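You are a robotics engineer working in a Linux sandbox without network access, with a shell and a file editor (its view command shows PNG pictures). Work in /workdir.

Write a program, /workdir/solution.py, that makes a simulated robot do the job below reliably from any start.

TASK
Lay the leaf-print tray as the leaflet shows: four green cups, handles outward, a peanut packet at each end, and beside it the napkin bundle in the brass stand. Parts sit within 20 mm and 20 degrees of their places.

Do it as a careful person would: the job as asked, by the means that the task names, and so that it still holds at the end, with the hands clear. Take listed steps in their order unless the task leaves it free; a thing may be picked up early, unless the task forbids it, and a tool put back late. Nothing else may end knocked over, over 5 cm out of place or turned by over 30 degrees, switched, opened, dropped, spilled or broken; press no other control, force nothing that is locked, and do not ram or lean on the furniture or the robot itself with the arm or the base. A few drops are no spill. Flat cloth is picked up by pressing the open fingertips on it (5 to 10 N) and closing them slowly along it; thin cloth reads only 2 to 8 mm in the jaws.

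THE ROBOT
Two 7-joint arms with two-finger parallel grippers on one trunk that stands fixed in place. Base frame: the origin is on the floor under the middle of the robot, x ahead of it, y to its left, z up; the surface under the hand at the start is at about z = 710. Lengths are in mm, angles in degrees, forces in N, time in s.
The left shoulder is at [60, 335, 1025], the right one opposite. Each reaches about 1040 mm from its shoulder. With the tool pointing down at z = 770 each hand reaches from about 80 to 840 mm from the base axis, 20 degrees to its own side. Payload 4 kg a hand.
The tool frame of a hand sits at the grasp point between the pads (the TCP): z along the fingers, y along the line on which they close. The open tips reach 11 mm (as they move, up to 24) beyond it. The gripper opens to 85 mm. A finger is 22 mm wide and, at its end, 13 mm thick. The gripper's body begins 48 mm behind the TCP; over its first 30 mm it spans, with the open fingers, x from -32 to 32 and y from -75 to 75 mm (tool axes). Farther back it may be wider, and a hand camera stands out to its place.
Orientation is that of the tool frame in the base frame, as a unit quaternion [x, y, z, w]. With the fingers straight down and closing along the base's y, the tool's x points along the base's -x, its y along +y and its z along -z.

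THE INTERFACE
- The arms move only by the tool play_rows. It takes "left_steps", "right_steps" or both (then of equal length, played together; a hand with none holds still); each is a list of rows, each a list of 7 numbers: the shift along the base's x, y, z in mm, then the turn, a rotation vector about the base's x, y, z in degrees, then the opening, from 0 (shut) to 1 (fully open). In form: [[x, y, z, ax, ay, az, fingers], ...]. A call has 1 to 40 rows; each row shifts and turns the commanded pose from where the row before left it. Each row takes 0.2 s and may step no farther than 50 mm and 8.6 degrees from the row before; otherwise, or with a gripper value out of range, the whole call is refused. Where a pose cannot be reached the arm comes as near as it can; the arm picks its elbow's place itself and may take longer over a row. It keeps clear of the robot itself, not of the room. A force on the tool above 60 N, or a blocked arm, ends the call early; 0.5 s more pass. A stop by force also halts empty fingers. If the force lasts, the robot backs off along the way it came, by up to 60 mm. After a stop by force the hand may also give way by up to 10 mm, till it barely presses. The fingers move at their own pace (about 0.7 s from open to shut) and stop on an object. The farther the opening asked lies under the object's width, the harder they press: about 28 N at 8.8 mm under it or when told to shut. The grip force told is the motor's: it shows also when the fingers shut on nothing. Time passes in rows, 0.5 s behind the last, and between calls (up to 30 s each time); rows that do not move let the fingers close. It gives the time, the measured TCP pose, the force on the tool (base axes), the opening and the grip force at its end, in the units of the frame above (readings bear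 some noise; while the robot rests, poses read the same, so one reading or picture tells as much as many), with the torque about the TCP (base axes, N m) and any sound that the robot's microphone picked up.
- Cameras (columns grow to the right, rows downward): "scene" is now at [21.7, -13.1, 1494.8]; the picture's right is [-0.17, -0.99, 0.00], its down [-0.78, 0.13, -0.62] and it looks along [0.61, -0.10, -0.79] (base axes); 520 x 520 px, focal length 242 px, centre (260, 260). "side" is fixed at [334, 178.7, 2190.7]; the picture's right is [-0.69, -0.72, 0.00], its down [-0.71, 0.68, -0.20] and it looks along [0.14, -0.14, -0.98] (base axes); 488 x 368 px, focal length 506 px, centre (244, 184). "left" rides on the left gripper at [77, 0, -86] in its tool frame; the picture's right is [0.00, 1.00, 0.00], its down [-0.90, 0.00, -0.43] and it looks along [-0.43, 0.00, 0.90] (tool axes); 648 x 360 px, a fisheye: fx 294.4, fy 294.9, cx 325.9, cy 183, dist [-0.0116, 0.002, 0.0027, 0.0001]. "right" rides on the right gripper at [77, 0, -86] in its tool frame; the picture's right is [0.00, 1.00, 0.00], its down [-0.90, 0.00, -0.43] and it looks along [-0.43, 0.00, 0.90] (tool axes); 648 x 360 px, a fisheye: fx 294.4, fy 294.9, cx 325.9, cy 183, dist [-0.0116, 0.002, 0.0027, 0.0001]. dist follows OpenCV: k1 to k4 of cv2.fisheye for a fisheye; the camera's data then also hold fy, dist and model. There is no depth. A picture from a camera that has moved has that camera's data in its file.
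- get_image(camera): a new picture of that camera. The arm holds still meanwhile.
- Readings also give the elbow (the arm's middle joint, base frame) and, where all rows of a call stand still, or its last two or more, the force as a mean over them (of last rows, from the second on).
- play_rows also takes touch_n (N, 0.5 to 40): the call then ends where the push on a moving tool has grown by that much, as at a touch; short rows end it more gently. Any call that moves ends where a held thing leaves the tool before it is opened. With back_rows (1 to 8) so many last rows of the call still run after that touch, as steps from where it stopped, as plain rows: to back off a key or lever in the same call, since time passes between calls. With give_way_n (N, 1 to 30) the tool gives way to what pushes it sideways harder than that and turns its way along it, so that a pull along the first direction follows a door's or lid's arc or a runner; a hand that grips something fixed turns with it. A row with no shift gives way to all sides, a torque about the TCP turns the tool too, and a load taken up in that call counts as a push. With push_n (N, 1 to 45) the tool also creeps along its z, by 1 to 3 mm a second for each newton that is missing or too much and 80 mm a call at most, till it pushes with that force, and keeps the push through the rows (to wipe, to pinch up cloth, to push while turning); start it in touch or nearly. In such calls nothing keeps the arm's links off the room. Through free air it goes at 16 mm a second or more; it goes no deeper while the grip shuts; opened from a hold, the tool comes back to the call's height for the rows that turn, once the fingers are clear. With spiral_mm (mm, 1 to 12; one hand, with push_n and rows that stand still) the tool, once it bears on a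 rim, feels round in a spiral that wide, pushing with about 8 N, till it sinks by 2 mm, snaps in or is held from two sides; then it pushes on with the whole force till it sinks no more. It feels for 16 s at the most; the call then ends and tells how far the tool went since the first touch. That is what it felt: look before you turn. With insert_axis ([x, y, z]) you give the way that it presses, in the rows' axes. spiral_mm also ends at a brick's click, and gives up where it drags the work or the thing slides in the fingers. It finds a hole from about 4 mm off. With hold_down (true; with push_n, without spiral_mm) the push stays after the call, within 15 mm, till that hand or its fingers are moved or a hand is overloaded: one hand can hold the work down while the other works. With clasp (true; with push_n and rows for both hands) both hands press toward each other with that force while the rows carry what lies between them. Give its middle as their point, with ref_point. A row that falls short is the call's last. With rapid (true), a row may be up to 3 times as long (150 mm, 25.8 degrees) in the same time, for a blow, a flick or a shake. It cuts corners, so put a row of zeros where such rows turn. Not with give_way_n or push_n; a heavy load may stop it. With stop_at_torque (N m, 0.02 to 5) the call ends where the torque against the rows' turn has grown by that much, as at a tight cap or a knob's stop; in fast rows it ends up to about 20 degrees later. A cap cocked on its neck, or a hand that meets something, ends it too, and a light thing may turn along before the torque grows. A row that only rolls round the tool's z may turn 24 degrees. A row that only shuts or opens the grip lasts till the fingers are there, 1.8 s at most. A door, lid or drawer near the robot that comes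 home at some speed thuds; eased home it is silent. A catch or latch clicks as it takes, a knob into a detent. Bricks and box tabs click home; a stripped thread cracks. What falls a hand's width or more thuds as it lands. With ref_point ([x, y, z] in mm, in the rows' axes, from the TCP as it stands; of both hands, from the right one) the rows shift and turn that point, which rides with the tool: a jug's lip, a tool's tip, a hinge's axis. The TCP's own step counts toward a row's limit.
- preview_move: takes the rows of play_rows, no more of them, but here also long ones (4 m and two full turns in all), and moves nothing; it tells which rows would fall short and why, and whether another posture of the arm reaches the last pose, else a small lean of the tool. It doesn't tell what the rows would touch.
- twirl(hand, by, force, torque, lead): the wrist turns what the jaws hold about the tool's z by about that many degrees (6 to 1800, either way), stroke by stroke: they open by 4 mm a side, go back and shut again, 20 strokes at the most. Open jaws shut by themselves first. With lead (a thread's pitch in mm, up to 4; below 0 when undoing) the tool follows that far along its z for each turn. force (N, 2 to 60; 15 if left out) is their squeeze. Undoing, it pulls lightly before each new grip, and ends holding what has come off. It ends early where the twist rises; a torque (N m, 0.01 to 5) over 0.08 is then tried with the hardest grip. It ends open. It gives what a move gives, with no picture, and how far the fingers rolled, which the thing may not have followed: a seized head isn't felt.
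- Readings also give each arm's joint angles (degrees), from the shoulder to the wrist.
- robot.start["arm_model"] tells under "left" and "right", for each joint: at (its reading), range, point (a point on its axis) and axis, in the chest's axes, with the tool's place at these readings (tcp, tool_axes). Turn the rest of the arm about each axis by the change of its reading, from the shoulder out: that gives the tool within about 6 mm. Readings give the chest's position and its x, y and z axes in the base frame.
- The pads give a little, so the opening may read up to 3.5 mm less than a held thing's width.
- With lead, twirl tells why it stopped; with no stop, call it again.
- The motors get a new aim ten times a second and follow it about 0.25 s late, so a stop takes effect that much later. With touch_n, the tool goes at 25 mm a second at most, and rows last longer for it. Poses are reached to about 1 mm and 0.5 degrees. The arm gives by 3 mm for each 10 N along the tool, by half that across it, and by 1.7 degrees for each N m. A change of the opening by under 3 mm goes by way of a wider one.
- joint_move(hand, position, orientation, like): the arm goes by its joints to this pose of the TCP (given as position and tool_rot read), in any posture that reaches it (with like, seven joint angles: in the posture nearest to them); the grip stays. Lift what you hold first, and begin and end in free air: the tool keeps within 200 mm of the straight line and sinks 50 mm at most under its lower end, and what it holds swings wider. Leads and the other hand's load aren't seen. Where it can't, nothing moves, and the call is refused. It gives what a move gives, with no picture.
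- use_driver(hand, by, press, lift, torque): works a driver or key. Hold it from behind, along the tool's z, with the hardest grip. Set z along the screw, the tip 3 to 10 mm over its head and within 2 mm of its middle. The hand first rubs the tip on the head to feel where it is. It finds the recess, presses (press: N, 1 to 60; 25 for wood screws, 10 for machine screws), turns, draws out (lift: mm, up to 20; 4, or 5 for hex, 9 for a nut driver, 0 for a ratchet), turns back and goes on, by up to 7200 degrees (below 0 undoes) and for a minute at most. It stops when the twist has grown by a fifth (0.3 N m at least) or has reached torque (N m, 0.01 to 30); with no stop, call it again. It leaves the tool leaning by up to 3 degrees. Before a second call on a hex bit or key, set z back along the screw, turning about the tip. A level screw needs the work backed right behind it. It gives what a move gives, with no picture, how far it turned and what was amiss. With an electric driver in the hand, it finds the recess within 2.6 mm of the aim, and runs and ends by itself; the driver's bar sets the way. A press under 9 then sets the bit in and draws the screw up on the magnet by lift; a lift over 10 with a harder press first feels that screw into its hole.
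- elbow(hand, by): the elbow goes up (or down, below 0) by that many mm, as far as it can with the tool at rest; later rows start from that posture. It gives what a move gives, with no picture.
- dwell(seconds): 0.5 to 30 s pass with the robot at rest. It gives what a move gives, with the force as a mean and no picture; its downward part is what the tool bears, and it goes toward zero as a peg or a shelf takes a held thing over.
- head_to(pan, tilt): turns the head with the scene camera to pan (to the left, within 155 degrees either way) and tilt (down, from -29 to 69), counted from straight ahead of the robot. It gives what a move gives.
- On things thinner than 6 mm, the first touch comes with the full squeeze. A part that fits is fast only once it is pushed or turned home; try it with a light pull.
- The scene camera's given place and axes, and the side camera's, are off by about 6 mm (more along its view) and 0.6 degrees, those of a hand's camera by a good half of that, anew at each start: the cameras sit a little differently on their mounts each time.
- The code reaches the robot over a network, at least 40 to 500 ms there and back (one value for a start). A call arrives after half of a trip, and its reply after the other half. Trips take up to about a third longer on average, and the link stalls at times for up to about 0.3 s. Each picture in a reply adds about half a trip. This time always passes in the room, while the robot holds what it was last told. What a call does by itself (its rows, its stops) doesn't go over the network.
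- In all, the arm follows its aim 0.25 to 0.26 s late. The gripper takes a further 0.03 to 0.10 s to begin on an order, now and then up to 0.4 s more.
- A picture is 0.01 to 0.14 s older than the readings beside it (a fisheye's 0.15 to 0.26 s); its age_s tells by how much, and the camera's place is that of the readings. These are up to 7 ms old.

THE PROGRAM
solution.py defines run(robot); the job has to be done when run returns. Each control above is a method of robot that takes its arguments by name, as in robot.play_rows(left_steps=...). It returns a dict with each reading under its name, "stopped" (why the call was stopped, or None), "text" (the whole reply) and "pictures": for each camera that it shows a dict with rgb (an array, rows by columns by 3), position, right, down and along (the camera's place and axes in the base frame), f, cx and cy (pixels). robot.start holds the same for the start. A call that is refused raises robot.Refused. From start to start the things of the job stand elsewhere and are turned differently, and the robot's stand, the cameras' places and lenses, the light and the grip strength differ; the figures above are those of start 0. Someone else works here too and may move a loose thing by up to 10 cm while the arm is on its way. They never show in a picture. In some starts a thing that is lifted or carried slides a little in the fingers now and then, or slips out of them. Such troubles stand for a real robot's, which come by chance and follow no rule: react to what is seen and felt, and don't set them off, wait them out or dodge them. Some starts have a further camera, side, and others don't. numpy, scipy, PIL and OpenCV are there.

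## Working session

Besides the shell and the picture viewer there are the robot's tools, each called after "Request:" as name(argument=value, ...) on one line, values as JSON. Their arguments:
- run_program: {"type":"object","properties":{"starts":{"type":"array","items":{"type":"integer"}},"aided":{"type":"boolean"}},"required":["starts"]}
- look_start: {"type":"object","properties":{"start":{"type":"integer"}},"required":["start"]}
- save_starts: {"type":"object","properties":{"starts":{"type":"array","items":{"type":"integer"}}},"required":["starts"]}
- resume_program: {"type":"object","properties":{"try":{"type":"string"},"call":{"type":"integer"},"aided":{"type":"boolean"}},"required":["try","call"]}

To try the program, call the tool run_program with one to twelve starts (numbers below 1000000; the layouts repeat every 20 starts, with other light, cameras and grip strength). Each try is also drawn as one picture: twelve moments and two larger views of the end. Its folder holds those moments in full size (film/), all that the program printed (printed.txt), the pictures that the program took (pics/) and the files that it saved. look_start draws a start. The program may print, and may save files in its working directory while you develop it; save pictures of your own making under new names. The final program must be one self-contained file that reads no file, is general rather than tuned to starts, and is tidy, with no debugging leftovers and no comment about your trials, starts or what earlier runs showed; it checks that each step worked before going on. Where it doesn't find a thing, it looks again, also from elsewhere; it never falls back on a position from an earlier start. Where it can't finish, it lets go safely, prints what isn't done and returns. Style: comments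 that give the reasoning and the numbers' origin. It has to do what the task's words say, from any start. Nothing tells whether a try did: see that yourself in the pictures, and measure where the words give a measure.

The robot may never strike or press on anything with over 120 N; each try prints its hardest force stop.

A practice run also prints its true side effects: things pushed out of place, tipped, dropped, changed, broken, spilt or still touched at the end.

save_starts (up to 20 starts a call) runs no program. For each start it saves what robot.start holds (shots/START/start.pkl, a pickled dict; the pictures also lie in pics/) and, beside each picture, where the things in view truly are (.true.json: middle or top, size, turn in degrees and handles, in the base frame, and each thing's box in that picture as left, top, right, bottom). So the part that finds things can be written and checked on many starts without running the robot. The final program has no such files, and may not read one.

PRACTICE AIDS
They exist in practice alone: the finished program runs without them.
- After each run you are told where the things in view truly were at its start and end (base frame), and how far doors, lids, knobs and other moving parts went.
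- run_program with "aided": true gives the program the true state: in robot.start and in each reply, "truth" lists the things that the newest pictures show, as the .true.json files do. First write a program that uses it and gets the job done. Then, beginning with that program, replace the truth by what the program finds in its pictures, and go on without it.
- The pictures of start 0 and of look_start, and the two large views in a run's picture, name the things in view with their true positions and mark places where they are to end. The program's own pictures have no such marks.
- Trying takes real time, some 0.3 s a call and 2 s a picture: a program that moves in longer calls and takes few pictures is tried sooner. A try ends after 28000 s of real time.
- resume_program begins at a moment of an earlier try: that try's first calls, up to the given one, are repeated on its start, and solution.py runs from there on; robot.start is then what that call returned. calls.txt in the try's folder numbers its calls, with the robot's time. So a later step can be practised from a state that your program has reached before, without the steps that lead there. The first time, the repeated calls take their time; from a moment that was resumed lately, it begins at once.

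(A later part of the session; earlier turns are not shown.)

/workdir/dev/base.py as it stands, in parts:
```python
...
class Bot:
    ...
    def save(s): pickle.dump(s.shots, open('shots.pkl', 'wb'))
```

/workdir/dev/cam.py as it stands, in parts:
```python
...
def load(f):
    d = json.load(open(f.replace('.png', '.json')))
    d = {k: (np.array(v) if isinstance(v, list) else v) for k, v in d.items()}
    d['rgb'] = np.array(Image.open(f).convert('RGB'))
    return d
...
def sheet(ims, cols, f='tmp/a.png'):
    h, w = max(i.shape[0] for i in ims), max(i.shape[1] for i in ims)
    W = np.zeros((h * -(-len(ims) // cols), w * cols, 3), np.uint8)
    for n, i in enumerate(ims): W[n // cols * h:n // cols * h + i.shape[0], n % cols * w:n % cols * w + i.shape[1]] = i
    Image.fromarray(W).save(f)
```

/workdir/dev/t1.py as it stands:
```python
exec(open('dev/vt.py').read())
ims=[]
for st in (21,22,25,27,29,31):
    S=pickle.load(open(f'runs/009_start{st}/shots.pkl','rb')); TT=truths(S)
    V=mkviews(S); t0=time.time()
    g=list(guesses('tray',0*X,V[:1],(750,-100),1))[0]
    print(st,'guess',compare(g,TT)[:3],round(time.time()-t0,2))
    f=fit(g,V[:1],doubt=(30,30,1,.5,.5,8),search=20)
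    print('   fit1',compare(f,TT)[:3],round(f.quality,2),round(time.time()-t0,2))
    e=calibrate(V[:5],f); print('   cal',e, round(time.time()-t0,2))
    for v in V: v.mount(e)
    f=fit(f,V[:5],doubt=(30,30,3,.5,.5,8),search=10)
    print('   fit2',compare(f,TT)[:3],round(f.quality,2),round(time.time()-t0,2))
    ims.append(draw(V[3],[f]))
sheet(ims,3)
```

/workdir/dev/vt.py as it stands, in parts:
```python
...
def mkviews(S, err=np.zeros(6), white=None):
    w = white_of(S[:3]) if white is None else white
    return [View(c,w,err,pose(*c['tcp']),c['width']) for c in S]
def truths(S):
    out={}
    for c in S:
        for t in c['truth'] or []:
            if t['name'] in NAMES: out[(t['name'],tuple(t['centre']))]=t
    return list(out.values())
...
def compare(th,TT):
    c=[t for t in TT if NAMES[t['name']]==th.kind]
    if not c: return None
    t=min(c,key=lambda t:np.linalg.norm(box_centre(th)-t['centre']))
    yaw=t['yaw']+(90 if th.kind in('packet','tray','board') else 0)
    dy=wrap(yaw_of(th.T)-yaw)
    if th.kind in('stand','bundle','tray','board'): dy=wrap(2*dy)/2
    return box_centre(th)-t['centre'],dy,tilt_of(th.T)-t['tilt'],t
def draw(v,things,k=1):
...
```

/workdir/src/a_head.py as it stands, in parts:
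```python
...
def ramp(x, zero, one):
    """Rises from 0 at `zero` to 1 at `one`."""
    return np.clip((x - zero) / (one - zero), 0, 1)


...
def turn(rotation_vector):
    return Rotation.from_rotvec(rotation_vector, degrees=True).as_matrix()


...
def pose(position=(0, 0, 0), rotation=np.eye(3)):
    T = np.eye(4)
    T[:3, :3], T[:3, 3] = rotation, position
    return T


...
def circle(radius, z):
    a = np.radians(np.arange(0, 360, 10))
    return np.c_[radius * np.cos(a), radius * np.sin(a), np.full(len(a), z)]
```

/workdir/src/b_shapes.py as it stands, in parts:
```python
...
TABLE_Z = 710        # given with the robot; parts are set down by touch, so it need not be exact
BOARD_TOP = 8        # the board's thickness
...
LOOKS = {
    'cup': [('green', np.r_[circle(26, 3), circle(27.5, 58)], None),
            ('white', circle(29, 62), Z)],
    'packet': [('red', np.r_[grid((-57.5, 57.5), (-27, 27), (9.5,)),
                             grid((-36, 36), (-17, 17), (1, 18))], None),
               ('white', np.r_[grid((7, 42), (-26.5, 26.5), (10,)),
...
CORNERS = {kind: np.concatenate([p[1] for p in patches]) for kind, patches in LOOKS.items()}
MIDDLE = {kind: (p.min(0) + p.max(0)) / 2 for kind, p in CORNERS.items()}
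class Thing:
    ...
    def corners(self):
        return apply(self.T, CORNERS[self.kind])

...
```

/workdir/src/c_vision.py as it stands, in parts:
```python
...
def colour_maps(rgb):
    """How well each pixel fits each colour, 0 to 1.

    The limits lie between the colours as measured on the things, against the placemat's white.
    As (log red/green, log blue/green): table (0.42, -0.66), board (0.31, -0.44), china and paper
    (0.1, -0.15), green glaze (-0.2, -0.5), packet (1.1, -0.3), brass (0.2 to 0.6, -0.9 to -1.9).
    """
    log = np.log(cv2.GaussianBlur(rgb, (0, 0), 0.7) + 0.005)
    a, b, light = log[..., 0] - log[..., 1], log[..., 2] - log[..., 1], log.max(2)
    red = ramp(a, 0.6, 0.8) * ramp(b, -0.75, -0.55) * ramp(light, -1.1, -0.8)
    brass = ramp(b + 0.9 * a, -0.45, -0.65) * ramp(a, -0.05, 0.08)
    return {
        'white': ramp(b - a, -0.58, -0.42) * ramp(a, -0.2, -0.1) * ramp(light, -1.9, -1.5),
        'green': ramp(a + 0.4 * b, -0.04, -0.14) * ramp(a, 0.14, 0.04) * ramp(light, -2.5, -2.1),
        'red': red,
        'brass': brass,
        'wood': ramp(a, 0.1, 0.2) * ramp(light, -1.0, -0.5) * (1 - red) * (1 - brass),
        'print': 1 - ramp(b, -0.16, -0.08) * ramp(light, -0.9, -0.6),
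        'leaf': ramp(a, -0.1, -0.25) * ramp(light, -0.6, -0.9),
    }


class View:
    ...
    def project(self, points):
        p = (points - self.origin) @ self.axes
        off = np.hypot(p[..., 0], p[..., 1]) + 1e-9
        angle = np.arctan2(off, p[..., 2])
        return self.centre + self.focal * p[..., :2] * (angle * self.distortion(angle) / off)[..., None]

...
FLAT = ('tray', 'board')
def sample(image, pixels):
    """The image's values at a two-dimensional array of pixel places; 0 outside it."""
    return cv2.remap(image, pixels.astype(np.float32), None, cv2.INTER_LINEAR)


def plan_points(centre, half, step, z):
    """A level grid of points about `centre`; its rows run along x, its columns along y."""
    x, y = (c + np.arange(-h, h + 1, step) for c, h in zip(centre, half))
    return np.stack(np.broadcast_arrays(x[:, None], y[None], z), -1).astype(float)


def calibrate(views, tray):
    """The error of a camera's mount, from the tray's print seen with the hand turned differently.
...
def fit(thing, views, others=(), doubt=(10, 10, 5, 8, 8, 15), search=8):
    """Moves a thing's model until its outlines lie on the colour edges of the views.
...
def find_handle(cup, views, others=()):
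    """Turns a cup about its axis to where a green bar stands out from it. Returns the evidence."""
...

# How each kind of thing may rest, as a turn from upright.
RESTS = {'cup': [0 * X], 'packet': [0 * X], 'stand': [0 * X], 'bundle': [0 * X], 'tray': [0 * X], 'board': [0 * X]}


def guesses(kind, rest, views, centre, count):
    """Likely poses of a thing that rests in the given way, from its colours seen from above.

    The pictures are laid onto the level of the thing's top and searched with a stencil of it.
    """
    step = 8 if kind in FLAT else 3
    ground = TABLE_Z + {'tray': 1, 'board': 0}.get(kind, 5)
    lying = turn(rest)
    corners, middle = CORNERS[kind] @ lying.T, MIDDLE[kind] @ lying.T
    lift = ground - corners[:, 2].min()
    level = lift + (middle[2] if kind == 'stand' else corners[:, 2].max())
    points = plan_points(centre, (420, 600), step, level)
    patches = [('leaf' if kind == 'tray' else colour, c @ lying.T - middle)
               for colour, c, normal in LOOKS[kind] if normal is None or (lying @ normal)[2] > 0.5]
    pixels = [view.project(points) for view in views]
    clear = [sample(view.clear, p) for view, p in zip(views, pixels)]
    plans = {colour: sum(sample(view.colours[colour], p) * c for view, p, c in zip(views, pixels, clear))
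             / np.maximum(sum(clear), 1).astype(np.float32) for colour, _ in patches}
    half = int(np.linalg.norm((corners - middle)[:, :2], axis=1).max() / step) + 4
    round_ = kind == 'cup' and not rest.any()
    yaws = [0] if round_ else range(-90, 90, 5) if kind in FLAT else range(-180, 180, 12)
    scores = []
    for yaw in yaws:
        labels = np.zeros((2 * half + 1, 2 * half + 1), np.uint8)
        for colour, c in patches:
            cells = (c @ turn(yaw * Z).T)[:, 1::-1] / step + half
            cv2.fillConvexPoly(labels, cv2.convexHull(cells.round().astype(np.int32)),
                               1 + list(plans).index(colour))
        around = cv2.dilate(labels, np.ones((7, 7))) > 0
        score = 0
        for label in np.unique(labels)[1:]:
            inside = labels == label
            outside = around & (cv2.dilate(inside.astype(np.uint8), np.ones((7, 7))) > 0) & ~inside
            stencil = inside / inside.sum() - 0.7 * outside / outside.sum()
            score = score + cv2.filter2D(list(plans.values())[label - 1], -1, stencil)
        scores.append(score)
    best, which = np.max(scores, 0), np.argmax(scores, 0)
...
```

View /workdir/tmp/a.png

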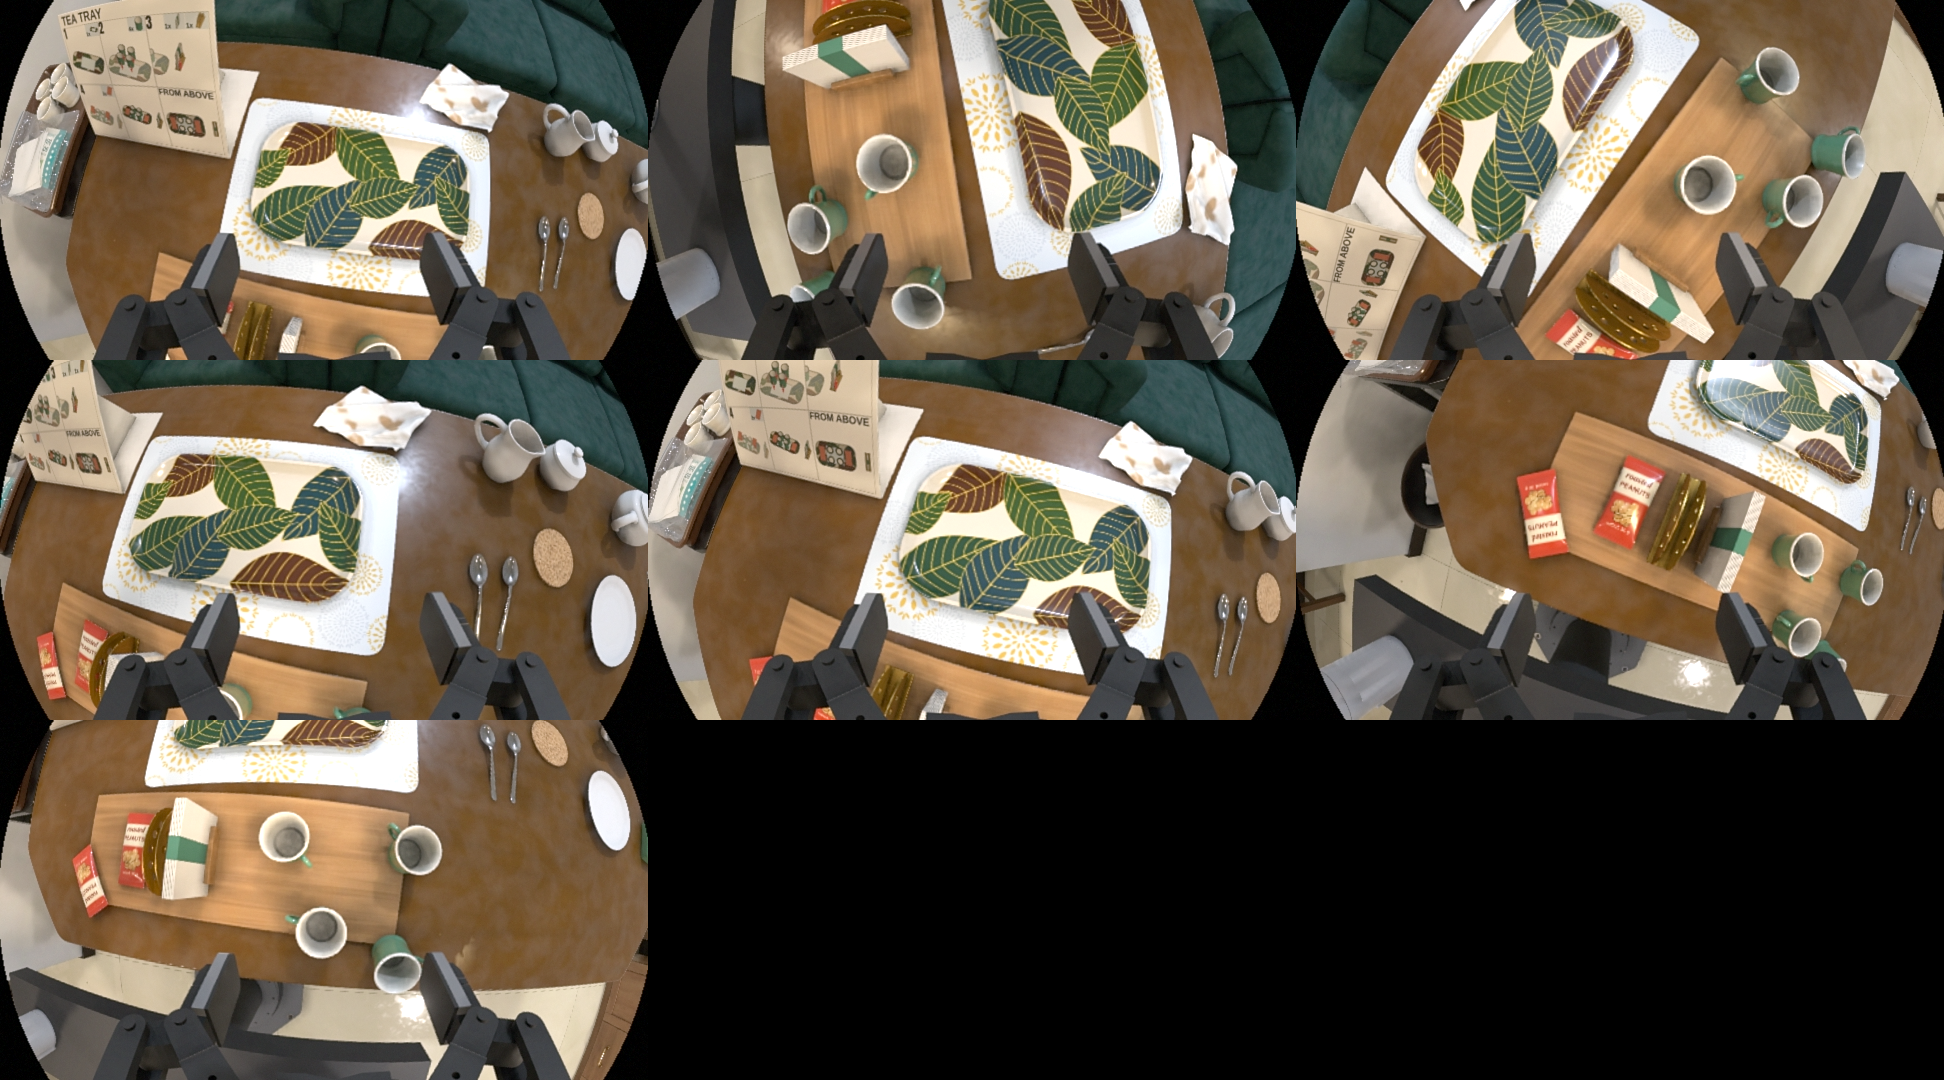

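```bash
cd /workdir && python3 - <<'E'
s=open('src/c_vision.py').read()
s=s.replace("""        'leaf': ramp(a, -0.1, -0.25) * ramp(light, -0.6, -0.9),
""","")
s=s.replace("""    lift = ground - corners[:, 2].min()
""","""    lift = ground - (0 if kind in FLAT else corners[:, 2].min())
""")
s=s.replace("""[('leaf' if kind == 'tray' else colour, c @ lying.T - middle)""","""[(colour, c @ lying.T - middle)""")
open('src/c_vision.py','w').write(s)
E
python3 dev/t1.py
```

```text
21 guess (array([-6. ,  0. , -0.5]), 3.0, 0.0) 0.07
   fit1 (array([-4.4, -0.2, -2.2]), -1.465786720004587, 0.43478644864247395) 0.48 0.1
   cal [-2.3 -1.5 -8.3  0.1  0.3  0.1] 0.4
   fit2 (array([-0.9, -0.9, -1.3]), -0.7783252236851297, 0.8812659346825011) 0.56 0.49
22 guess (array([-2. ,  4. ,  0.5]), -1.0, 0.0) 0.08
   fit1 (array([-1.2,  5.5, -1. ]), -0.5473016999305571, 0.7683247299754241) 0.48 0.1
   cal [ 3.1  0.3 -4.5 -0.1  0.  -0.2] 0.42
   fit2 (array([-1.1,  1.1, -1.2]), 0.09536561740162597, 1.118496681951805) 0.54 0.5
25 guess (array([ 2. ,  4. , -0.5]), -1.0, 0.0) 0.07
   fit1 (array([ 6.6,  5.5, -1.4]), 1.1901119157442395, 0.4512310137126635) 0.49 0.1
   cal [ 0.   2.6 -3.1 -0.2 -0.1  0.5] 0.39
   fit2 (array([ 1.4,  0.3, -1.5]), 0.011258460999698627, 0.6167486755769034) 0.5 0.48
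27 guess (array([0. , 0. , 0.5]), 3.0, 0.0) 0.08
   fit1 (array([-0.1,  0. , -0.4]), -0.9247484871687561, 0.523434643958406) 0.53 0.1
   cal [ 0.1 -2.5 -2.7 -0.  -0.2 -0.1] 0.44
   fit2 (array([ 2.2,  1. , -0.5]), -0.7629915894699479, 1.0108010781511854) 0.54 0.53
29 guess (array([-6. ,  4. , -0.5]), 3.0, 0.0) 0.07
   fit1 (array([-5.7,  2.1, -1. ]), -1.0728498999794738, 0.36961651386663646) 0.57 0.1
   cal [ 2.5 -2.6  3.2  0.2 -0.1 -0.1] 0.44
   fit2 (array([-0.4,  1.3, -3.1]), -0.784081352426, 0.7261743206776695) 0.56 0.52
31 guess (array([-8. ,  8. ,  0.5]), 4.0, 0.0) 0.07
   fit1 (array([-2.7,  3.9, -0.7]), -0.22565288631994918, 0.5922642537601979) 0.51 0.1
   cal [ 0.6 -1.8 -3.  -0.   0.3 -0.3] 0.42
   fit2 (array([ 0.3, -0.4, -1.3]), 0.1261057562952601, 0.9696826519489511) 0.52 0.51
```

View /workdir/tmp/a.png

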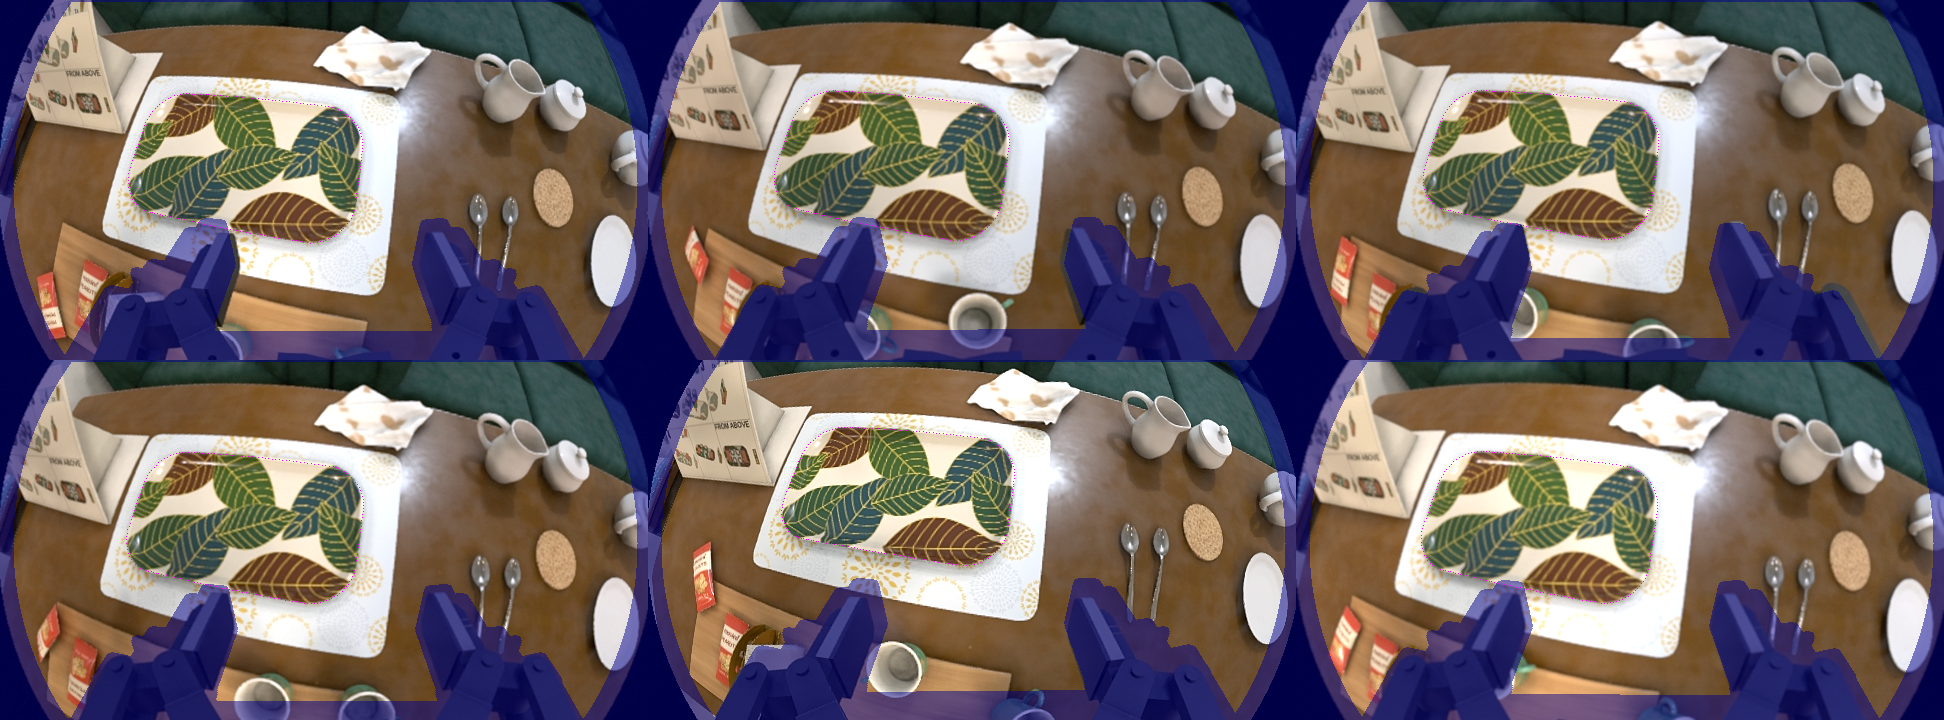

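```bash
cd /workdir && cat >> dev/vt.py <<'E'
import os
def loadset(path):
    S=pickle.load(open(path+'/shots.pkl','rb')); TT=truths(S)
    f=path+'/cal.npy'
    if not os.path.exists(f):
        V=mkviews(S); g=list(guesses('tray',0*X,V[:1],(750,-100),1))[0]
        g=fit(g,V[:1],doubt=(30,30,1,.1,.1,8),search=20)
        np.save(f,calibrate(V[:5],g))
    return S,TT,mkviews(S,np.load(f))
def show(th,TT):
    c=compare(th,TT)
    return f'{th.kind:6s} q{th.quality:.2f} '+('' if c is None else f'd{c[0]} yaw{c[1]:6.1f} tilt{c[2]:5.1f} (true tilt {c[3]["tilt"]})')
E
cat > dev/t2.py <<'E'
exec(open('dev/vt.py').read())
ims=[]
for st in (21,22,25,27,29,31):
    S,TT,V=loadset(f'runs/009_start{st}'); print(st); found=[]
    for kind,n in (('board',1),('bundle',3),('cup',7),('stand',3),('packet',4)):
        t0=time.time()
        for g in guesses(kind,0*X,V[5:7] if kind!='cup' else [V[i] for i in (1,2,5,6)],(550,-80),n):
            f=fit(g,V,[x for x in found if x.quality>.5],**(dict(doubt=(30,30,1,.1,.1,8),search=20) if kind=='board' else {}))
            if kind=='cup': h=find_handle(f,V,found)
            print('   ',show(f,TT), round(h,2) if kind=='cup' else '', 'g',compare(g,TT)[0]); 
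            if f.quality>.3: found.append(f)
    ims+= [draw(V[5],found),draw(V[6],found)]
sheet(ims,3)
E
python3 dev/t2.py
```

```text
21
    board  q0.73 d[-0.9 -2.  -1.1] yaw  -0.1 tilt  0.0 (true tilt 0)  g [4. 3. 0.]
    bundle q0.72 d[-0.7 -1.3  0.8] yaw  -0.1 tilt  0.7 (true tilt 0)  g [-1.  -1.  -2.5]
    bundle q0.18 d[240.1 -24.2   3.7] yaw -66.0 tilt  9.9 (true tilt 0)  g [251.  -22.   -2.5]
    bundle q0.11 d[ 166.6 -126.4    0.6] yaw  80.7 tilt  9.4 (true tilt 0)  g [ 170.  -139.    -2.5]
    cup    q0.65 d[-1.4 -2.1  1.6] yaw   0.1 tilt  0.4 (true tilt 0) 1.11 g [15.   6.  -6.5]
    cup    q0.64 d[-0.9 -0.1  1.7] yaw   2.7 tilt  0.5 (true tilt 0) 1.2 g [  6.  -10.   -6.5]
    cup    q0.61 d[ 0.5 -0.8  2.2] yaw  -2.0 tilt  0.5 (true tilt 0) 0.94 g [  3.  -13.   -6.5]
    cup    q0.00 d[  6.9 126.2  -6.5] yaw -47.0 tilt  0.1 (true tilt 0) 0.0 g [ 27.  126.   -6.5]
    cup    q0.09 d[-198.8  274.8   -7.6] yaw 108.3 tilt  4.4 (true tilt 0) 0.0 g [-180.   278.    -6.5]
    cup    q0.05 d[461.5 402.3  -6. ] yaw 151.0 tilt  0.5 (true tilt 0) 0.0 g [459.  396.   -6.5]
    cup    q0.05 d[ -71.9 -303.    -4.1] yaw -49.6 tilt -8.1 (true tilt 15) 0.0 g [ -69.  -298.    -3.5]
    stand  q0.57 d[-3.7 -1.7 -2.2] yaw   1.0 tilt  4.4 (true tilt 0)  g [-7.  4. -3.]
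    stand  q0.34 d[ 5.6 -0.1 -2.3] yaw  -4.0 tilt  7.3 (true tilt 0)  g [23.  7. -3.]
    stand  q0.23 d[-29.4   0.2  -2.2] yaw  -2.8 tilt  3.8 (true tilt 0)  g [-37.  10.  -3.]
    packet q0.74 d[ 0.3 -1.  -1.3] yaw   0.9 tilt  2.2 (true tilt 0)  g [ 4.  -5.  -4.5]
    packet q0.61 d[-2.  -2.2 -1.1] yaw  -0.2 tilt  2.3 (true tilt 0)  g [-3.  -3.  -4.5]
    packet q0.43 d[-41.1 -24.3  -1.6] yaw-178.7 tilt  2.4 (true tilt 0)  g [-41.  -26.   -4.5]
    packet q0.25 d[44.3 -4.9 -1.8] yaw 177.8 tilt  2.9 (true tilt 0)  g [45.  -3.  -4.5]
22
    board  q0.65 d[-1.5  0.2 -1.1] yaw   0.2 tilt  0.0 (true tilt 0)  g [-5.  1.  0.]
    bundle q0.68 d[-1.1  0.9  0.5] yaw   0.2 tilt  1.0 (true tilt 0)  g [-1.   0.  -2.5]
    bundle q0.17 d[246.3 -25.4   7.1] yaw -58.0 tilt  3.0 (true tilt 0)  g [248.  -27.   -2.5]
    bundle q0.11 d[ 200.1 -145.9    0.7] yaw  15.3 tilt 12.7 (true tilt 0)  g [ 209.  -147.    -2.5]
    cup    q0.68 d[-1.4 -1.1  1.1] yaw   0.4 tilt  0.1 (true tilt 0) 1.23 g [10.   7.  -6.5]
    cup    q0.60 d[-0.5  1.   1.2] yaw   3.8 tilt  1.2 (true tilt 0) 0.99 g [ 2.  -6.  -6.5]
    cup    q0.52 d[-1.   1.2 -0. ] yaw   2.0 tilt  1.0 (true tilt 0) 1.01 g [  6.  -12.   -6.5]
    cup    q0.53 d[-1.   0.3  1.5] yaw   0.7 tilt -0.6 (true tilt 15) 1.17 g [ 8.   6.  -1.5]
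    cup    q0.14 d[-331.2  -64.4   -6.6] yaw 107.0 tilt  4.4 (true tilt 0) 0.0 g [-312.   -66.    -6.5]
    cup    q0.06 d[-190.6 -175.6   -6.1] yaw 108.9 tilt  1.5 (true tilt 0) 0.0 g [-171.  -174.    -6.5]
    cup    q0.16 d[-225.4 -457.5   -3.3] yaw 132.2 tilt  2.2 (true tilt 0) 0.0 g [-204.  -447.    -6.5]
    stand  q0.51 d[-3.2  0.9 -3.4] yaw   1.8 tilt  3.2 (true tilt 0)  g [-7.  5. -3.]
    stand  q0.28 d[-116.3  -29.4   -1.7] yaw -89.7 tilt  1.1 (true tilt 0)  g [-112.  -31.   -3.]
    stand  q0.18 d[18.8  4.  -6.8] yaw -13.2 tilt  9.1 (true tilt 0)  g [23.  8. -3.]
    packet q0.57 d[-2.8 -0.2 -1.4] yaw   0.4 tilt  3.1 (true tilt 0)  g [-2.  -2.  -4.5]
    packet q0.62 d[-1.5 -0.1 -0.8] yaw  -0.8 tilt -0.6 (true tilt 13)  g [-3.  -8.  -0.5]
    packet q0.23 d[43.8 -4.3 -0.3] yaw 179.3 tilt  1.9 (true tilt 0)  g [46.  -2.  -4.5]
    packet q0.19 d[ 271.3 -521.5   -1.1] yaw -99.1 tilt 24.0 (true tilt 0)  g [ 253.  -509.    -4.5]
25
    board  q0.51 d[ 1.6  5.3 -0.6] yaw  -0.2 tilt  0.0 (true tilt 0)  g [ 2. 23.  0.]
    bundle q0.67 d[ 1.4 -0.5  2.1] yaw  -0.1 tilt  1.3 (true tilt 0)  g [ 1.  -1.  -2.5]
    bundle q0.20 d[239.4 -17.2  -3.7] yaw -61.5 tilt  5.5 (true tilt 0)  g [235.  -19.   -2.5]
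    bundle q0.08 d[ 184.5 -144.1   -0.2] yaw  83.7 tilt  3.2 (true tilt 0)  g [ 187.  -145.    -2.5]
    cup    q0.58 d[ 1.3 -0.8  1.3] yaw  -1.5 tilt  0.3 (true tilt 0) 1.36 g [ 15.  -11.   -6.5]
    cup    q0.58 d[ 1.2 -0.9  3.1] yaw  -0.3 tilt  0.9 (true tilt 0) 0.98 g [ 9.   3.  -6.5]
    cup    q0.61 d[ 0.2 -0.8  3. ] yaw   1.0 tilt -3.0 (true tilt 19) 1.34 g [ 17.  -21.   -5.5]
    cup    q0.57 d[ 1.2 -1.6  2.1] yaw  -3.0 tilt -2.5 (true tilt 15) 1.4 g [ 4.   9.  -2.5]
    cup    q0.05 d[-247.   471.2   -1.9] yaw 179.4 tilt-13.3 (true tilt 15) 0.0 g [-239.   462.    -2.5]
    cup    q0.12 d[252.4 516.6  -1.8] yaw -68.3 tilt 11.0 (true tilt 0) 0.0 g [249.  502.   -6.5]
    cup    q0.21 d[-226.7 -408.2   -4.2] yaw  70.7 tilt-16.5 (true tilt 19) 0.0 g [-208.  -402.    -5.5]
    stand  q0.55 d[-1.3 -0.9 -2.3] yaw   0.6 tilt  4.5 (true tilt 0)  g [-3.  1. -3.]
    stand  q0.17 d[16.   5.8 -7.9] yaw -15.4 tilt  7.2 (true tilt 0)  g [27.  7. -3.]
    stand  q0.37 d[-13.6  -1.7  -7.6] yaw  -1.6 tilt  5.3 (true tilt 0)  g [-33.   7.  -3.]
    packet q0.71 d[ 3.  -0.6 -0. ] yaw   1.6 tilt  2.3 (true tilt 0)  g [ 2.  -3.  -4.5]
    packet q0.56 d[-0.2 -1.6 -0.1] yaw  -0.7 tilt  2.0 (true tilt 0)  g [ 0.  -3.  -4.5]
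    packet q0.26 d[-44.    5.1  -3.5] yaw-179.1 tilt  3.2 (true tilt 0)  g [-43.    0.   -4.5]
    packet q0.14 d[45.3 -0.5 -3.2] yaw 177.1 tilt  2.8 (true tilt 0)  g [48.  -3.  -4.5]
27
    board  q0.60 d[ 2.1  0.2 -1.1] yaw  -0.4 tilt  0.0 (true tilt 0)  g [-4. -5.  0.]
    bundle q0.72 d[1.9 0.6 0.7] yaw  -0.6 tilt  0.6 (true tilt 0)  g [ 2.   1.  -2.5]
    bundle q0.19 d[250.5 -26.   -9.5] yaw -51.4 tilt  2.3 (true tilt 0)  g [251.  -23.   -2.5]
    bundle q0.12 d[ 208.9 -138.3    2.7] yaw  12.6 tilt 10.2 (true tilt 0)  g [ 215.  -140.    -2.5]
    cup    q0.67 d[2.3 0.2 1.1] yaw   1.4 tilt  0.5 (true tilt 0) 1.11 g [19.   5.  -6.5]
    cup    q0.63 d[2.2 0.4 1. ] yaw   0.3 tilt  0.9 (true tilt 0) 0.82 g [13.   6.  -6.5]
    cup    q0.55 d[ 2.6 -0.6  0.5] yaw  -1.4 tilt  0.6 (true tilt 0) 0.89 g [10.   6.  -6.5]
    cup    q0.19 d[-242.5  -83.8   -4.3] yaw 112.4 tilt -8.5 (true tilt 14) 0.0 g [-222.   -90.    -3.5]
    cup    q0.04 d[391.3 489.9  -4.6] yaw 162.1 tilt  6.0 (true tilt 0) 0.0 g [394.  485.   -6.5]
    cup    q0.09 d[264.6 576.6  -2.4] yaw 173.4 tilt  7.2 (true tilt 0) 0.0 g [265.  569.   -6.5]
    cup    q0.00 d[-43.  170.   -6.5] yaw -41.0 tilt  0.0 (true tilt 0) 0.0 g [-23.  170.   -6.5]
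    stand  q0.49 d[ 1.8  1.5 -2.7] yaw   0.5 tilt  2.2 (true tilt 0)  g [-7.  4. -3.]
    stand  q0.49 d[ 2.8  1.7 -2.3] yaw   0.4 tilt  1.5 (true tilt 0)  g [23. 10. -3.]
    stand  q0.24 d[-26.6  -5.3  -9.2] yaw   4.3 tilt  8.5 (true tilt 0)  g [-37.  -2.  -3.]
    packet q0.54 d[ 4.2 -0.2  0.1] yaw   0.9 tilt  1.4 (true tilt 0)  g [ 3.   0.  -4.5]
    packet q0.56 d[ 2.4  0.5 -0.9] yaw   1.8 tilt -1.8 (true tilt 16)  g [ 3.  -5.  -3.5]
    packet q0.00 d[-42.    0.5  -4.4] yaw-175.9 tilt  0.1 (true tilt 0)  g [-42.    0.   -4.5]
    packet q0.18 d[ 487.8 -410.5   -7.5] yaw  -6.2 tilt 15.7 (true tilt 0)  g [ 480.  -411.    -4.5]
29
    board  q0.63 d[-0.8 -0.1 -1.7] yaw  -0.2 tilt  0.0 (true tilt 0)  g [-6.  3.  0.]
    bundle q0.75 d[-0.6  0.4 -0. ] yaw  -0.3 tilt  0.8 (true tilt 0)  g [ 1.   0.  -2.5]
    bundle q0.21 d[249.4 -37.   -0.4] yaw -54.3 tilt  1.0 (true tilt 0)  g [250.  -36.   -2.5]
    bundle q0.18 d[223.9 -78.   -1.4] yaw  24.8 tilt  4.7 (true tilt 0)  g [220.  -81.   -2.5]
    cup    q0.74 d[-1.1  0.4  0.1] yaw  -0.1 tilt  0.1 (true tilt 0) 1.36 g [ 16.  -10.   -6.5]
    cup    q0.64 d[0.6 0.7 0.6] yaw   0.1 tilt  1.0 (true tilt 0) 0.9 g [ 1.  -3.  -6.5]
    cup    q0.72 d[ 0.2 -0.4  0.4] yaw  -4.6 tilt -2.0 (true tilt 15) 1.86 g [-1.  -6.  -2.5]
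    cup    q0.66 d[-0.8  0.7 -0.2] yaw   0.4 tilt  0.5 (true tilt 0) 1.12 g [ 10.  -14.   -6.5]
    cup    q0.13 d[ 473.3 -206.6    3.7] yaw   2.5 tilt-11.3 (true tilt 15) 0.03 g [ 467.  -216.    -2.5]
    cup    q0.14 d[ 181.7 -350.4   -5.6] yaw -94.2 tilt -9.1 (true tilt 15) 0.0 g [ 197.  -345.    -2.5]
    cup    q0.01 d[99.  95.7 -6.8] yaw 149.4 tilt  0.6 (true tilt 0) 0.0 g [-26.  149.   -6.5]
    stand  q0.61 d[-3.8  0.4 -1.8] yaw   0.1 tilt  4.0 (true tilt 0)  g [-7.  5. -3.]
    stand  q0.49 d[0.9 1.  1.3] yaw  -1.7 tilt  8.6 (true tilt 0)  g [23.  8. -3.]
    stand  q0.25 d[-33.9   2.6  -1.5] yaw  -2.6 tilt  4.4 (true tilt 0)  g [-40.   8.  -3.]
    packet q0.75 d[-1.4  0.5 -0.8] yaw   0.4 tilt  1.4 (true tilt 0)  g [-2.  -2.  -4.5]
    packet q0.62 d[-2.3 -0.2 -1. ] yaw  -0.5 tilt  2.6 (true tilt 0)  g [-2.   1.  -4.5]
    packet q0.00 d[40.2 18.6 -4.5] yaw 172.4 tilt  0.1 (true tilt 0)  g [40.  19.  -4.5]
    packet q0.24 d[44.1 -0.8 -3.3] yaw 176.7 tilt  2.6 (true tilt 0)  g [46.  -2.  -4.5]
31
    board  q0.58 d[ 0.3 -1.1 -1.3] yaw  -0.0 tilt  0.0 (true tilt 0)  g [-1.  0.  0.]
    bundle q0.67 d[ 0.1 -0.4  0.4] yaw   0.1 tilt  0.6 (true tilt 0)  g [ 0.  -2.  -2.5]
    bundle q0.11 d[ 202.  -142.4    3.7] yaw  14.1 tilt 10.5 (true tilt 0)  g [ 210.  -143.    -2.5]
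    bundle q0.16 d[247.9 -26.5   0.7] yaw -54.7 tilt  1.7 (true tilt 0)  g [249.  -26.   -2.5]
    cup    q0.57 d[ 1.  -1.3  0.3] yaw   1.3 tilt  0.1 (true tilt 0) 1.72 g [ 6.   8.  -6.5]
    cup    q0.61 d[ 1.2 -1.   1.6] yaw  -2.8 tilt -3.8 (true tilt 20) 1.44 g [  0.  -15.   -4.5]
    cup    q0.12 d[-222.1  325.6   -6.5] yaw 141.7 tilt-12.6 (true tilt 18) 0.0 g [-201.   330.    -5.5]
    cup    q0.07 d[239.5 487.3  -4.2] yaw 102.6 tilt  6.7 (true tilt 0) 0.0 g [237.  485.   -6.5]
    cup    q0.00 d[ -90.4 -323.4   -0.5] yaw  43.0 tilt-16.0 (true tilt 16) 0.0 g [ -72.  -318.    -0.5]
    cup    q0.00 d[-61.9  98.   -6.5] yaw-112.0 tilt  0.0 (true tilt 0) 0.0 g [-42.   98.   -6.5]
    cup    q0.15 d[-237.6   54.5   -0.7] yaw  10.3 tilt-11.4 (true tilt 16) 0.0 g [-216.    48.    -0.5]
    stand  q0.46 d[-0.8 -0.9 -2.9] yaw   1.4 tilt  1.6 (true tilt 0)  g [-3.  3. -3.]
    stand  q0.34 d[ 8.5  2.2 -7.4] yaw  -4.7 tilt  2.3 (true tilt 0)  g [27.  6. -3.]
    stand  q0.19 d[-30.4  -2.5  -8.1] yaw  14.6 tilt  6.1 (true tilt 0)  g [-45.   3.  -3.]
    packet q0.68 d[-1.  -0.2 -1.8] yaw  -1.1 tilt  2.5 (true tilt 0)  g [-2.  -4.  -4.5]
    packet q0.48 d[-1.1 -0.9 -0.9] yaw  -0.4 tilt  1.9 (true tilt 0)  g [ 0.  -1.  -4.5]
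    packet q0.38 d[ 43.6 -16.2  -1.5] yaw 179.9 tilt  3.5 (true tilt 0)  g [ 43.  -22.   -4.5]
    packet q0.33 d[46.6 -2.8 -0.8] yaw 179.4 tilt  3.1 (true tilt 0)  g [45.  -1.  -4.5]
```

View /workdir/tmp/a.png

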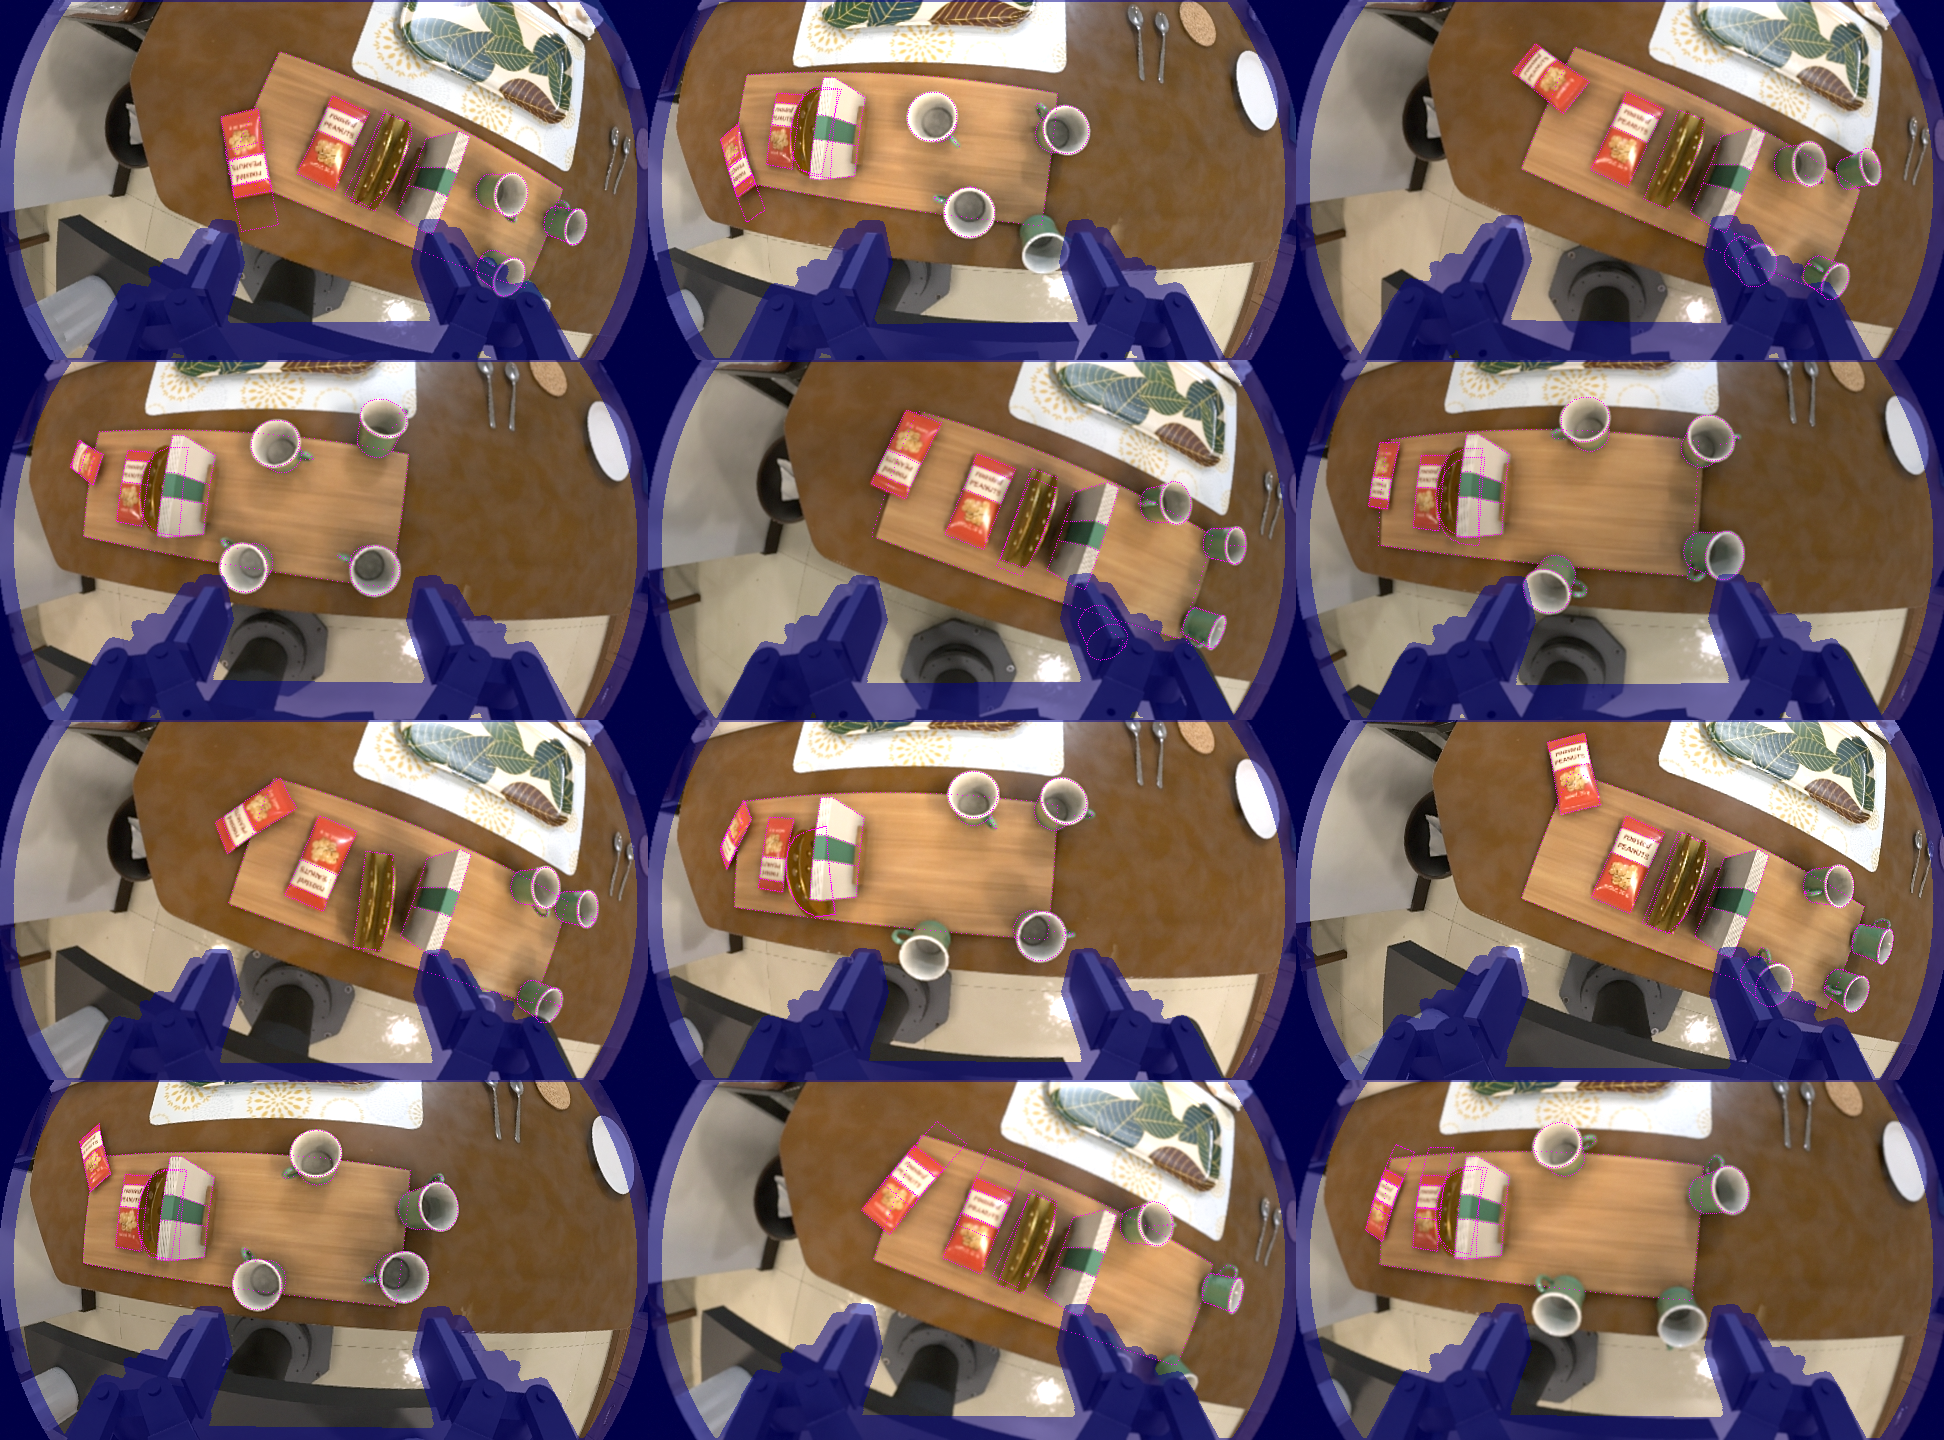

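```bash
cd /workdir && python3 - <<'E'
s=open('src/c_vision.py').read()
i=s.index("# How each kind of thing may rest")
s=s[:i]+'''# How each kind of thing may rest, as a turn from upright.
RESTS = {'cup': [0 * X], 'packet': [0 * X], 'stand': [0 * X], 'bundle': [0 * X], 'tray': [0 * X], 'board': [0 * X]}


def guesses(kind, rest, views, centre, count):
    """Likely poses of a thing that rests in the given way, from its colours seen from above.

    The pictures are laid onto the level of the thing's top and searched with a stencil of it.
    """
    step = 8 if kind in FLAT else 3
    lying = turn(rest)
    corners, middle = CORNERS[kind] @ lying.T, MIDDLE[kind] @ lying.T
    lift = TABLE_Z + (0 if kind in FLAT else BOARD_TOP - 2 - corners[:, 2].min())
    level = lift + (middle[2] if kind == 'stand' else corners[:, 2].max())
    points = plan_points(centre, (420, 600), step, level)
    patches = [(colour, c @ lying.T - middle) for colour, c, normal in LOOKS[kind]
               if normal is None or (lying @ normal)[2] > 0.5]
    pixels = [view.project(points) for view in views]
    clear = [sample(view.clear, p) for view, p in zip(views, pixels)]
    plans = {colour: sum(sample(view.colours[colour], p) * c for view, p, c in zip(views, pixels, clear))
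             / np.maximum(sum(clear), 1).astype(np.float32) for colour, _ in patches}
    half = int(np.linalg.norm((corners - middle)[:, :2], axis=1).max() / step) + 4
    upright_cup = kind == 'cup' and not rest.any()
    yaws = [0] if upright_cup else range(-90, 90, 5) if kind in FLAT else range(-180, 180, 12)
    scores = []
    for yaw in yaws:
        labels = np.zeros((2 * half + 1, 2 * half + 1), np.uint8)
        for colour, c in patches:
            cells = (c @ turn(yaw * Z).T)[:, 1::-1] / step + half
            cv2.fillConvexPoly(labels, cv2.convexHull(cells.round().astype(np.int32)),
                               1 + list(plans).index(colour))
        score = 0
        for label in np.unique(labels)[1:]:
            inside = labels == label
            outside = (cv2.dilate(inside.astype(np.uint8), np.ones((7, 7))) > 0) & ~inside
            stencil = inside / inside.sum() - 0.7 * outside / outside.sum()
            score = score + cv2.filter2D(list(plans.values())[label - 1], -1, stencil)
        if upright_cup:   # its green wall shows beside its white mouth
            score *= ramp(cv2.filter2D(plans['green'], -1, outside / outside.sum()), -0.02, 0.08)
        scores.append(score)
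    best, which = np.max(scores, 0), np.argmax(scores, 0)
    for _ in range(count):
        i, j = np.unravel_index(best.argmax(), best.shape)
        if best[i, j] < 0.12:
            return
        spin = turn(yaws[which[i, j]] * Z)
        origin = points[i, j] - spin @ middle
        yield Thing(kind, pose((origin[0], origin[1], lift), spin @ lying), best[i, j])
        cv2.circle(best, (int(j), int(i)), 30 // step, -1, -1)
'''
open('src/c_vision.py','w').write(s)
E
cat > dev/t2.py <<'E'
exec(open('dev/vt.py').read())
ims=[]
for st in (21,22,25,27,29,31):
    S,TT,V=loadset(f'runs/009_start{st}'); print(st); found=[]
    for g in guesses('cup',0*X,V[3:],(550,-80),8):
        f=fit(g,V[3:],found,doubt=(10,10,5,12,12,15))
        print('   g%.2f'%g.quality,'q%.2f'%f.quality,compare(f,TT)[0] if f.quality>.3 else f.T[:3,3])
E
python3 dev/t2.py
```

```text
21
   g0.84 q0.66 [15.6  5.2  1.3]
   g0.84 q0.80 [ 6.3 -9.1  2.8]
   g0.78 q0.63 [ 3.7 -9.1  2.2]
   g0.66 q0.28 [420.9 -90.9 724.6]
   g0.63 q0.23 [491.4 -92.1 724.2]
   g0.54 q0.65 [8.9 9.4 4.2]
   g0.50 q0.13 [731.6 415.5 713.8]
   g0.50 q0.12 [571.  421.3 712.4]
22
   g0.88 q0.64 [ 3.4 -7.7  2.7]
   g0.85 q0.61 [11.2  8.6  0. ]
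   g0.84 q0.65 [ 6.3 -9.4  0.3]
   g0.66 q0.13 [671.9 524.1 713.8]
   g0.65 q0.26 [500.4  12.8 725. ]
   g0.63 q0.51 [ 3.2  7.1 -1.1]
   g0.62 q0.25 [574.2  10.  724.5]
   g0.46 q0.21 [785.4 -14.9 715.1]
25
   g0.76 q0.66 [17.4 -8.3  1.1]
   g0.72 q0.48 [12.5  7.8  5.5]
   g0.70 q0.58 [8.4 7.8 2.5]
   g0.68 q0.52 [ 14.7 -10.1   1.1]
   g0.67 q0.12 [776.2 522.1 714. ]
   g0.64 q0.27 [598.3  16.6 725.6]
   g0.60 q0.23 [673.5  17.6 724.8]
   g0.46 q0.21 [888.6 -16.3 715.3]
27
   g0.80 q0.61 [11.9  9.5  1.5]
   g0.78 q0.64 [19.8  6.4 -0.2]
   g0.77 q0.64 [13.8  9.3  0.1]
   g0.66 q0.27 [444.  -99.9 724.4]
   g0.65 q0.47 [ 8.5 -8.3  3.9]
   g0.62 q0.23 [519.9 -96.  723.4]
   g0.53 q0.14 [626.2 419.5 714.3]
   g0.46 q0.22 [ 734.8 -114.9  714.4]
29
   g0.87 q0.71 [ 1.7 -4.4  1.1]
   g0.84 q0.70 [14.5 -8.3 -0.4]
   g0.83 q0.73 [11.3 -9.5  0.2]
   g0.73 q0.70 [0.5 1.7 1. ]
   g0.64 q0.30 [384.2  16.4 725.9]
   g0.64 q0.15 [567.  521.1 713.8]
   g0.62 q0.21 [461.1  19.3 729.3]
   g0.52 q0.14 [ 912.  -612.4  715. ]
31
   g0.74 q0.57 [ 2.9 -6.8  5. ]
   g0.73 q0.64 [ 1.3 -4.1  1.3]
   g0.71 q0.49 [ 7.   7.7 -1.3]
   g0.66 q0.27 [446.2 -95.2 724.6]
   g0.62 q0.24 [520.3 -93.9 724. ]
   g0.55 q0.60 [19.6 -2.   7.1]
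   g0.51 q0.12 [626.1 414.1 713.6]
   g0.50 q0.03 [628.4 461.8 712.8]
```

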